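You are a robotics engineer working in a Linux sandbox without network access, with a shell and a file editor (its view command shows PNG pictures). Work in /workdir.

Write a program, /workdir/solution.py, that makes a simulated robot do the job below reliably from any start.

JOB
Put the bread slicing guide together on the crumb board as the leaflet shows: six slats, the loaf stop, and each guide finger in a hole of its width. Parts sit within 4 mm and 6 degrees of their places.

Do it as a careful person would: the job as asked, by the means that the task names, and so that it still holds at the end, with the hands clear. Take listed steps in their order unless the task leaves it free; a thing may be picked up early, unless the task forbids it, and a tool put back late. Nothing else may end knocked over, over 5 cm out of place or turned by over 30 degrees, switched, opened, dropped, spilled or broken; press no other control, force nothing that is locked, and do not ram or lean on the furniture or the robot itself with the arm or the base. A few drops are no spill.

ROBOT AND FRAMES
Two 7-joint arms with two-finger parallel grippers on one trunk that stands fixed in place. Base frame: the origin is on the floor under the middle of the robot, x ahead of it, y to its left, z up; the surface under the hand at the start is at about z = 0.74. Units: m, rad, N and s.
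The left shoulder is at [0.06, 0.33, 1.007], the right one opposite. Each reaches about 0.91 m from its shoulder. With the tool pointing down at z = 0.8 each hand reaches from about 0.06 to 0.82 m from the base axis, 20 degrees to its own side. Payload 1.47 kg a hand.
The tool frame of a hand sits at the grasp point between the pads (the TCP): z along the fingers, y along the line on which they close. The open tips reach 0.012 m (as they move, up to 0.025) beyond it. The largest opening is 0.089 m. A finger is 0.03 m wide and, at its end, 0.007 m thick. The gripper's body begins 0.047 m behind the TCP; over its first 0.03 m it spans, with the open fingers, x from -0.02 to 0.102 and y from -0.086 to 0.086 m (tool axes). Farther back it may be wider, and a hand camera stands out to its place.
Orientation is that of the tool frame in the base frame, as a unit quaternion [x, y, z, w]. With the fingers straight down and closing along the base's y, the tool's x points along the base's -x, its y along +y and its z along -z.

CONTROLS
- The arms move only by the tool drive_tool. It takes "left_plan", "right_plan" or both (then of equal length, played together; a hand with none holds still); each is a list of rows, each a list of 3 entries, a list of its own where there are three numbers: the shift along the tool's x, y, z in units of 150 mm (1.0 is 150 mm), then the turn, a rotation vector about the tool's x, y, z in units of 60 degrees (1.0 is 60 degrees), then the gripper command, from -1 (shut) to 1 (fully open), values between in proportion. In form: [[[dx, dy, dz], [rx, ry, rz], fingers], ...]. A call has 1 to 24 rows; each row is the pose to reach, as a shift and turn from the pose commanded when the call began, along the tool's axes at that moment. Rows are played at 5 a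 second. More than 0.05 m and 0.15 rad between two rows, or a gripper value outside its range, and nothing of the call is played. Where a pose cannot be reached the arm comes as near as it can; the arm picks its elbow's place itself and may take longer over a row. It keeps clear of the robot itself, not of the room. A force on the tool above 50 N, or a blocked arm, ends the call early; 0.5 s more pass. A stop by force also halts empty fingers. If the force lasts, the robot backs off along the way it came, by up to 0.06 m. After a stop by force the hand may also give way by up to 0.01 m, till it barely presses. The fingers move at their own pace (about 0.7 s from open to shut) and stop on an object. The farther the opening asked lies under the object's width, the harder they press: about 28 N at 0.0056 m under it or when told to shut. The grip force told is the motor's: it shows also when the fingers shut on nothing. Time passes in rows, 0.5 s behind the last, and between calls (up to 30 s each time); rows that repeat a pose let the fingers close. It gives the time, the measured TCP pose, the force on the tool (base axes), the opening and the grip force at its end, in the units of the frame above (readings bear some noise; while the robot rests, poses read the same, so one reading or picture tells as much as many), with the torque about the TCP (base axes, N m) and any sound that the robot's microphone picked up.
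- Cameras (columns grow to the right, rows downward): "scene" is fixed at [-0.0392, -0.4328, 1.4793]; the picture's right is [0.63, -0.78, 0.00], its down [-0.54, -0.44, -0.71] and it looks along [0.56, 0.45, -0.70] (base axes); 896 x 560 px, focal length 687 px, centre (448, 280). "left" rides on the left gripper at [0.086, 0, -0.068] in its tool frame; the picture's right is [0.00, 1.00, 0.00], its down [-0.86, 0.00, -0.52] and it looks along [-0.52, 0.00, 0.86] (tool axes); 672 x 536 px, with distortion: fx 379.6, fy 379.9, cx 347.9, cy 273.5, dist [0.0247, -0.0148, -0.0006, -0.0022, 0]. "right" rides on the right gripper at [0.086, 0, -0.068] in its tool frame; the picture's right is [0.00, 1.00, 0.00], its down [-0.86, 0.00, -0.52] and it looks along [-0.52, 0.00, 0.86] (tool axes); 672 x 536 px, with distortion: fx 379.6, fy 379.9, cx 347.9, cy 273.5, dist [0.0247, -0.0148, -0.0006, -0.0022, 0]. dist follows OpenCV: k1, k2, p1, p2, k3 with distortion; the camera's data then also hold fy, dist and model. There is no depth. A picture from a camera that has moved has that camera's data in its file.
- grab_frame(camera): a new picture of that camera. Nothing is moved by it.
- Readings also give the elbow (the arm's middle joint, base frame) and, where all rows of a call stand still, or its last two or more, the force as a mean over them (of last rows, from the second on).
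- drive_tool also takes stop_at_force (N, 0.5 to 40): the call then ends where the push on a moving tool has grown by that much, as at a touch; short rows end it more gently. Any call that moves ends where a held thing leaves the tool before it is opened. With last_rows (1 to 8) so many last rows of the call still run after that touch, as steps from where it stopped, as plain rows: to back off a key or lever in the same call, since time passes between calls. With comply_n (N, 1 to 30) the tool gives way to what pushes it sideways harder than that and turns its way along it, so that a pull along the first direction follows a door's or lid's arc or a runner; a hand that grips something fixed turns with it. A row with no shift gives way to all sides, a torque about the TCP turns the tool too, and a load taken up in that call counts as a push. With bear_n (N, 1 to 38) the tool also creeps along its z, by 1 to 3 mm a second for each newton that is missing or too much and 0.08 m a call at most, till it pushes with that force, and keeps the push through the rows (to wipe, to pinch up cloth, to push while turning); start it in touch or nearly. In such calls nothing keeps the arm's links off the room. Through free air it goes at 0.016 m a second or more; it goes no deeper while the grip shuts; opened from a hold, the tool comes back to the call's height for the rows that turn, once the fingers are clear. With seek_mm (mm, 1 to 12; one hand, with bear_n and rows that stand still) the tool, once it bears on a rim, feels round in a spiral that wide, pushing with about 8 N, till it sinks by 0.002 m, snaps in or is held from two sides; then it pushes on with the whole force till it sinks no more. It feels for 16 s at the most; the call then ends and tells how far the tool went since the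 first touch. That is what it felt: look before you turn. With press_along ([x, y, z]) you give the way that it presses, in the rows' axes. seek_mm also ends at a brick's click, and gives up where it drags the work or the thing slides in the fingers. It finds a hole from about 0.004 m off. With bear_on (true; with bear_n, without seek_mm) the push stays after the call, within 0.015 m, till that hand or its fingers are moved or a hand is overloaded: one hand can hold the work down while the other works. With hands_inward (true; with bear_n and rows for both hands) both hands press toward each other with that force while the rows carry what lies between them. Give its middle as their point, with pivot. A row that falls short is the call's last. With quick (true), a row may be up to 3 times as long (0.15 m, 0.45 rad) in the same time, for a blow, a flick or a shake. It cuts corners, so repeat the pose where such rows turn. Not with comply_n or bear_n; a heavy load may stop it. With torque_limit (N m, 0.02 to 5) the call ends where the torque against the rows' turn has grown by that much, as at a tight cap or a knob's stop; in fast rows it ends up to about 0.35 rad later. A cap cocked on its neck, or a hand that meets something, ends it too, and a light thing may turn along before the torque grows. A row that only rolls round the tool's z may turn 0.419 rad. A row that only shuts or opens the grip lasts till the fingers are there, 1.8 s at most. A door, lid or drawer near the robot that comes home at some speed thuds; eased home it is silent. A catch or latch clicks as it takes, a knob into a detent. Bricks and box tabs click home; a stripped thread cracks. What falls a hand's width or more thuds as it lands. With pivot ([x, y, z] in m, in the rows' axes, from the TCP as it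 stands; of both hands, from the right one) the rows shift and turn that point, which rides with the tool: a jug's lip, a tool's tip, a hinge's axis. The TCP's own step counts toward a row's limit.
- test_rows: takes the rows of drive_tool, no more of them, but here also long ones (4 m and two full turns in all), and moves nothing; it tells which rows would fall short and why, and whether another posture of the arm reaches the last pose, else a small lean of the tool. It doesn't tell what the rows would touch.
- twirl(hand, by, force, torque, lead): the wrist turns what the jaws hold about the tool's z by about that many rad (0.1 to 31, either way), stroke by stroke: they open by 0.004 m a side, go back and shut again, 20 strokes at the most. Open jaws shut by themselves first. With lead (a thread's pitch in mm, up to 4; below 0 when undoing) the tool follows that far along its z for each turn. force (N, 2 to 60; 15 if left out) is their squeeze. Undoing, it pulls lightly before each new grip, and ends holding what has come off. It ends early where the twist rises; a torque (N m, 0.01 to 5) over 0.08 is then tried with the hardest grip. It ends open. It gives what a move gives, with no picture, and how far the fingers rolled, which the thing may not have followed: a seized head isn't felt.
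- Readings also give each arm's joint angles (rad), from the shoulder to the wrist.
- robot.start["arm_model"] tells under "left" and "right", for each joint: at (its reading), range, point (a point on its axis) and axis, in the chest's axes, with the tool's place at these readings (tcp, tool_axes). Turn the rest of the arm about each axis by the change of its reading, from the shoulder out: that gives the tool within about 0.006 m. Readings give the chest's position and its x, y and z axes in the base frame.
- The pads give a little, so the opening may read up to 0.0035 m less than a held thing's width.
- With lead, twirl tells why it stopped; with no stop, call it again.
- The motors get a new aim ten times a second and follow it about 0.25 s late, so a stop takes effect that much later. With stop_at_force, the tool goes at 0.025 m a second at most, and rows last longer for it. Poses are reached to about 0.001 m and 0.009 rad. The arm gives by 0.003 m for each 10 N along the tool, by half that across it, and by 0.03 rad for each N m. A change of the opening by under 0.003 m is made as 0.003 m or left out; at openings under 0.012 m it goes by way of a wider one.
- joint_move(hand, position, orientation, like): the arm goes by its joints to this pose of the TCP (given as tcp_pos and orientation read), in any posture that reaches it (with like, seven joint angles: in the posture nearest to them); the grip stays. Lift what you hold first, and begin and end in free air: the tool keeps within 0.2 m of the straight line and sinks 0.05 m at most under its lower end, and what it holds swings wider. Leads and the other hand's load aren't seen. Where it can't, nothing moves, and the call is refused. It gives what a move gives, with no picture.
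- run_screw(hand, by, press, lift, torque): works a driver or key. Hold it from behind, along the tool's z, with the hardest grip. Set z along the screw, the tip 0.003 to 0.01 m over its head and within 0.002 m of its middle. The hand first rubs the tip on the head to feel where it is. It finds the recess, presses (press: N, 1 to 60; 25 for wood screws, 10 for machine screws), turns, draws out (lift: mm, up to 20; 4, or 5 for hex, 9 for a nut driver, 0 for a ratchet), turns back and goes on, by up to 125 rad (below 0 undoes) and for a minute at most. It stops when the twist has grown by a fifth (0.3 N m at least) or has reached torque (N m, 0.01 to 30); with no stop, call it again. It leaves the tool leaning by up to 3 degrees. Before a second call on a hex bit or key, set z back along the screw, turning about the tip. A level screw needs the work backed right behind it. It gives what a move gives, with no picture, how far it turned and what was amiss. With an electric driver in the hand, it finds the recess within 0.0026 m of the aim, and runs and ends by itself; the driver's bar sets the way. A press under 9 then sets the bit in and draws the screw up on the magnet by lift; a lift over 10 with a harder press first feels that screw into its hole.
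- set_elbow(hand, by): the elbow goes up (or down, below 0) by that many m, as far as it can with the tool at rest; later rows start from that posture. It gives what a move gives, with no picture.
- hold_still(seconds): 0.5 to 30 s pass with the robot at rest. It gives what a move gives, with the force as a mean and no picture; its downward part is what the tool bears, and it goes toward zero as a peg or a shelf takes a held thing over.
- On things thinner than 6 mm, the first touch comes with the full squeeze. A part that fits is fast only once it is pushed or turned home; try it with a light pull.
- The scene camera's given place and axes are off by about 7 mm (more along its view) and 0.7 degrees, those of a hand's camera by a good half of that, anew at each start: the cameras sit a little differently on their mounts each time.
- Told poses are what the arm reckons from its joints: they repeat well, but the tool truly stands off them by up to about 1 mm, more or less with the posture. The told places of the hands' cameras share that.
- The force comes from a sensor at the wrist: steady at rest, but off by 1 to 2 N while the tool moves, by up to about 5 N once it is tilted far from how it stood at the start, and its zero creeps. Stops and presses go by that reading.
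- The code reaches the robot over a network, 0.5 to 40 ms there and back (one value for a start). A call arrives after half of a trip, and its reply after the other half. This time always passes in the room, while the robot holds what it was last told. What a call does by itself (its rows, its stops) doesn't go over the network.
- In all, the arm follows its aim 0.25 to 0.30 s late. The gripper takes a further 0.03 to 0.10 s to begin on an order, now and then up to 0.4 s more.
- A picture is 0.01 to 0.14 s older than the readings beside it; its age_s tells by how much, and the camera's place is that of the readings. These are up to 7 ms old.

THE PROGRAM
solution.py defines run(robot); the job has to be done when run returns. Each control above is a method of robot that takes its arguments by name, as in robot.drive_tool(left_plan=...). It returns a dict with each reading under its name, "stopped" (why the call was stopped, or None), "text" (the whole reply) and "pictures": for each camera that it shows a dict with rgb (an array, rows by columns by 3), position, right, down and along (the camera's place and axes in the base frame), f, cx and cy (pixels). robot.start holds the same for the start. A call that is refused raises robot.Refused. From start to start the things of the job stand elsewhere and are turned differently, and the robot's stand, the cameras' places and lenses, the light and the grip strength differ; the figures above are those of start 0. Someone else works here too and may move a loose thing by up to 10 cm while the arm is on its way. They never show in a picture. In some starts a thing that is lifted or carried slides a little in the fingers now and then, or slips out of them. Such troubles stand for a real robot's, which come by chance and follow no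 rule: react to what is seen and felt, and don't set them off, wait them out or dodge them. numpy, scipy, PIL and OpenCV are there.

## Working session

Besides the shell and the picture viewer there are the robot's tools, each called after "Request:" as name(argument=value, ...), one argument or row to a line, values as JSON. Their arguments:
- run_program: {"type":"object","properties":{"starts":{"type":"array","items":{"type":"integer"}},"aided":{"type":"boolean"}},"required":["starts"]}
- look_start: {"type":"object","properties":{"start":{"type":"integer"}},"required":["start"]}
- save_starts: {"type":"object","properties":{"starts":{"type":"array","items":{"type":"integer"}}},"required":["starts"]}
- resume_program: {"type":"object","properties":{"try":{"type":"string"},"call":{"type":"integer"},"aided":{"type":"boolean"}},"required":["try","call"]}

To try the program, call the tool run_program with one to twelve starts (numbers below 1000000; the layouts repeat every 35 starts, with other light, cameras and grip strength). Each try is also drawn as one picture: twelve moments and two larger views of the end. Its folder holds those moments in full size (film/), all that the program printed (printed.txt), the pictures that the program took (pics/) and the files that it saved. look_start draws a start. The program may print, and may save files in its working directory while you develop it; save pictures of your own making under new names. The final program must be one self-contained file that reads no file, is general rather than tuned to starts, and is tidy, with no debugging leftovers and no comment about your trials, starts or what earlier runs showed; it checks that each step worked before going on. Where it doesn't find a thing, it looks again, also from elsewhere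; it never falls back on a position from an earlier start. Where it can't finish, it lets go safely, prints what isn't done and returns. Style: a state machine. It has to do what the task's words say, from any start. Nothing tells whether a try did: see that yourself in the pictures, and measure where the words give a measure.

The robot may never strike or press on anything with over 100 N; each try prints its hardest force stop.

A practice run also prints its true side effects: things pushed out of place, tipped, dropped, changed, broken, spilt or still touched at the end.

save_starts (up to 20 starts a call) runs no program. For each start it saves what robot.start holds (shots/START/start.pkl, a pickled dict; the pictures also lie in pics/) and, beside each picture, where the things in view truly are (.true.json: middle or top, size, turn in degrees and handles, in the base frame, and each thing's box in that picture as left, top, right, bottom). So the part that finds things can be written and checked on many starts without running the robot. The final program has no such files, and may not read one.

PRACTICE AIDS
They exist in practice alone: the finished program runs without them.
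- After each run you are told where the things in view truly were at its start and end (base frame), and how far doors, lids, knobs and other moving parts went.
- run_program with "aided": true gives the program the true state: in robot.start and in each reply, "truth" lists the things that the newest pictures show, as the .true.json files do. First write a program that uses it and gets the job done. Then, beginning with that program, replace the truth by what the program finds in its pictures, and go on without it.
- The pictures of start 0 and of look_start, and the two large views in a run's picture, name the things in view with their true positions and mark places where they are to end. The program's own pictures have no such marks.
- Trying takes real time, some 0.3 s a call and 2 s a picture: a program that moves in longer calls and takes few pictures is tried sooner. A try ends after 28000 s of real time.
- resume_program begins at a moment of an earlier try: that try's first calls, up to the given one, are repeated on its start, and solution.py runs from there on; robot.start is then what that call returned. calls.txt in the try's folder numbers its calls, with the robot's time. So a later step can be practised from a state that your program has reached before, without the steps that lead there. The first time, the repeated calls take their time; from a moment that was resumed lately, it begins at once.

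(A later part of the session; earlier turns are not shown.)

View /workdir/pics/e1.png

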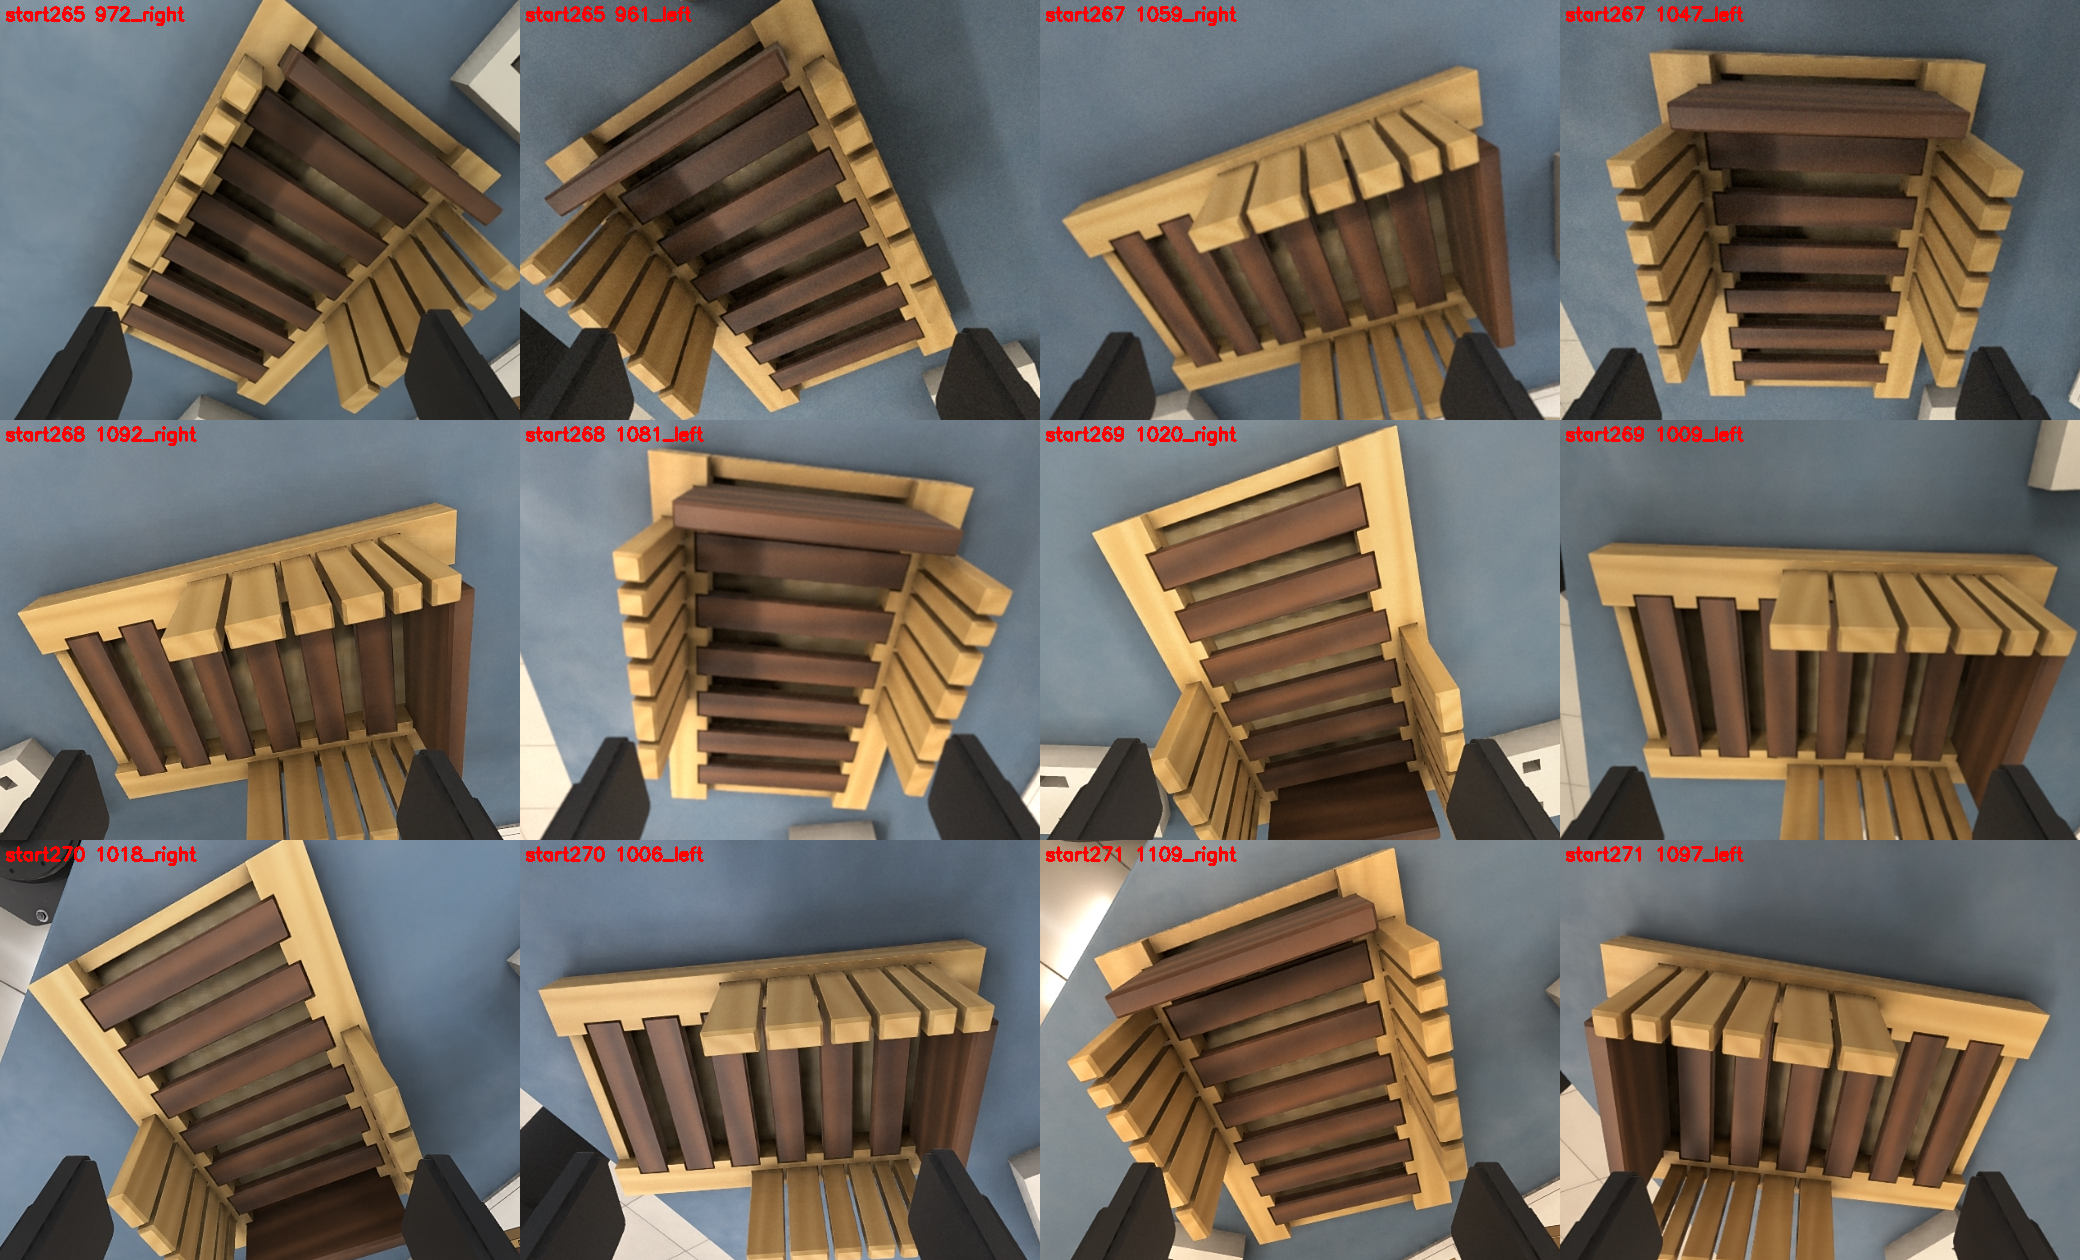

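View /workdir/pics/e2.png

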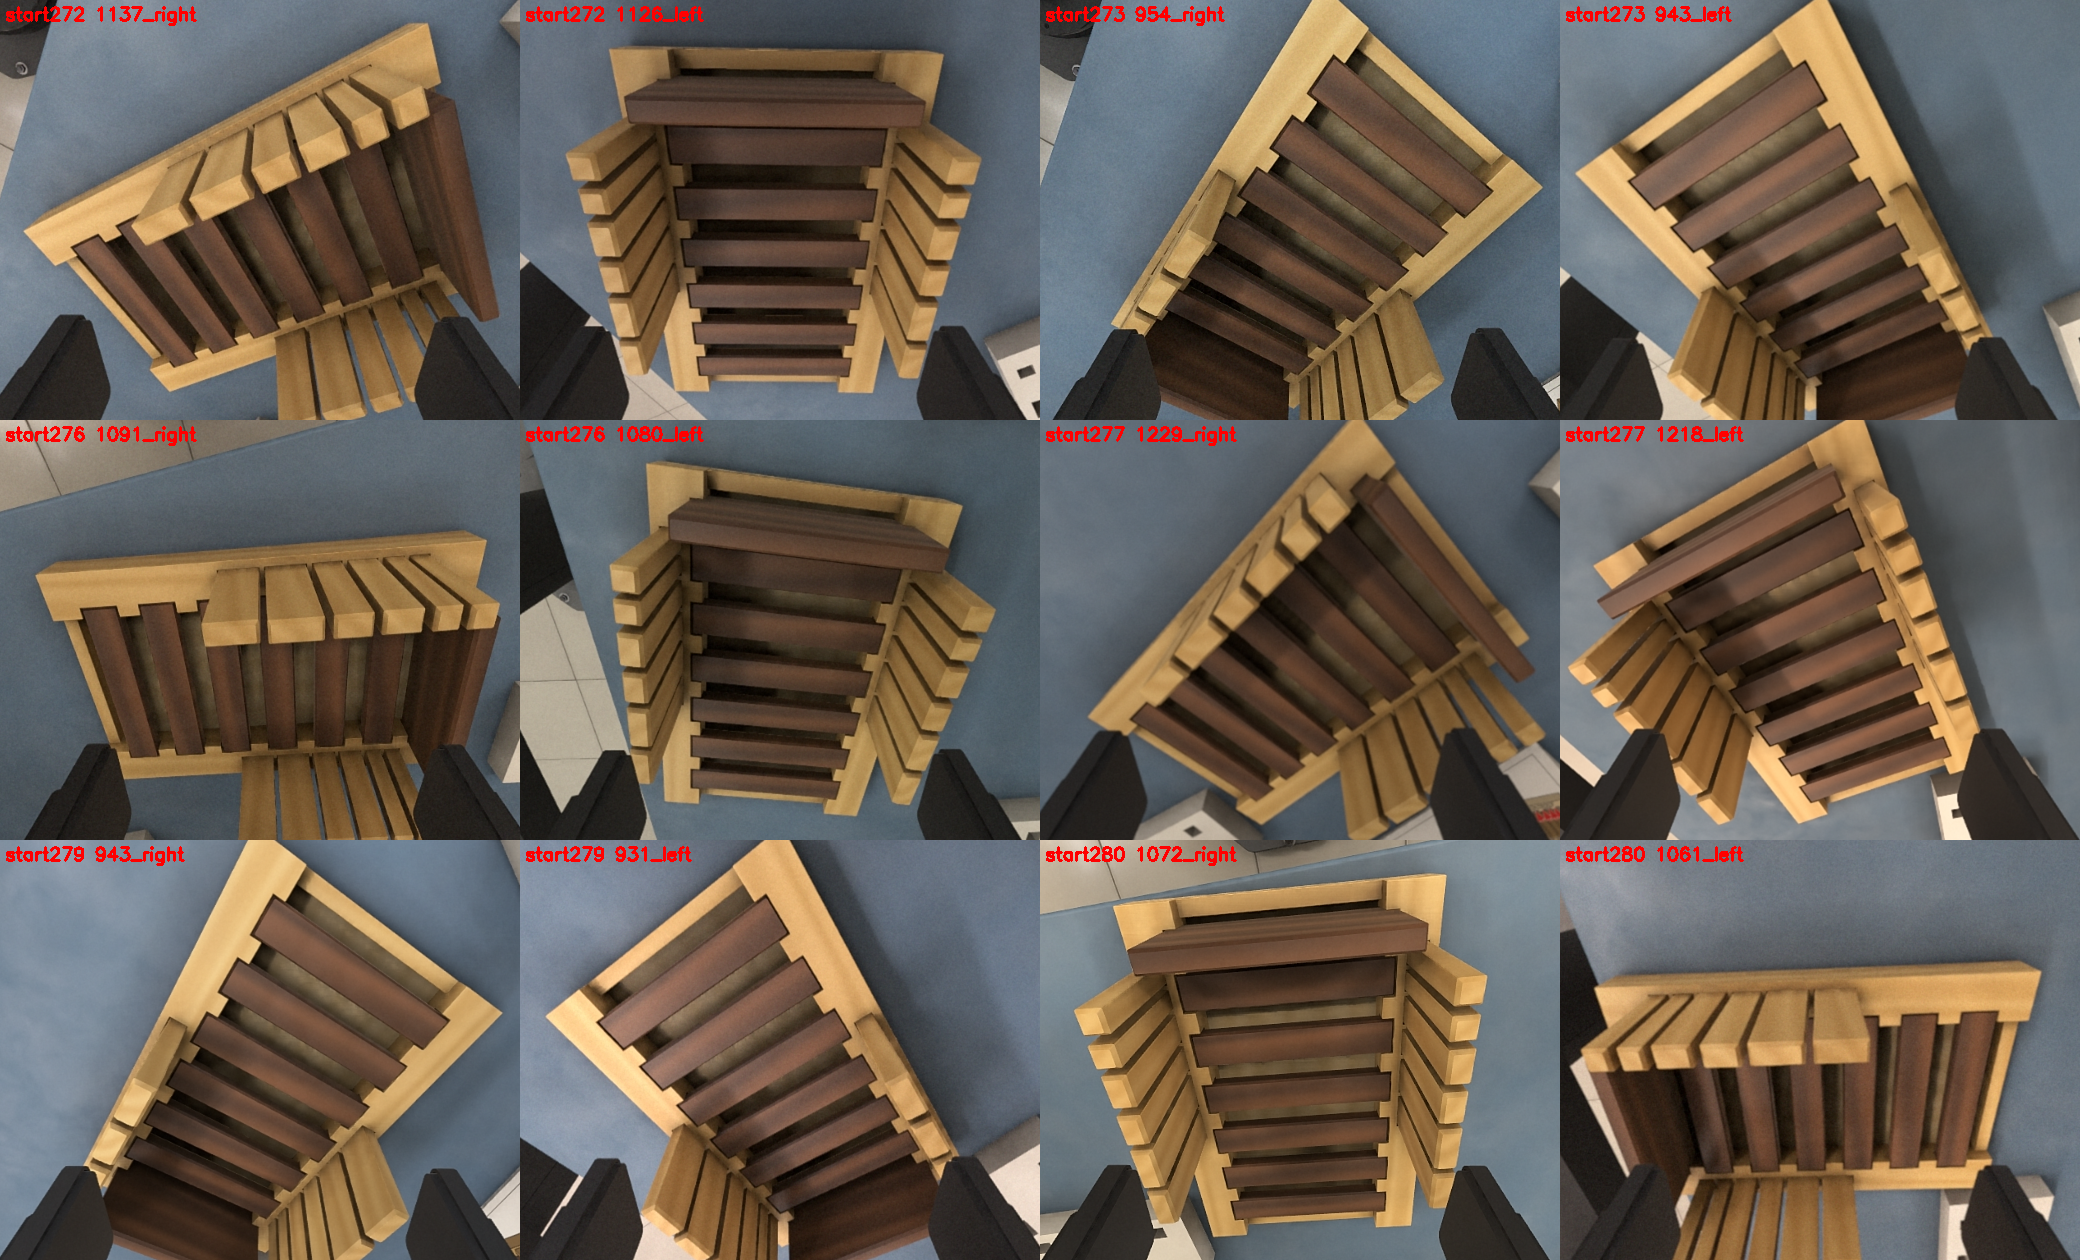

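```bash
cd /workdir && for d in runs/032_start* runs/033_start*; do cmp -s solution.py $d/solution.py || echo DIFFERS $d; done; cmp solution.py bak/v9/solution_final.py && echo final; grep -c -i "truth\|pickle\|open(" solution.py; cat runs/03[23]_start*/printed.txt | sed -E 's/.*(left the tool|has left the hand).*/SLIP/' | sort | uniq -c; grep -l -E "left the tool|has left the hand" runs/03[23]_start*/printed.txt | wc -l
```

```text
final
0
     12 SLIP
     24 The slicing guide is put together.
      3 approach: the slat is not where it was
9
```

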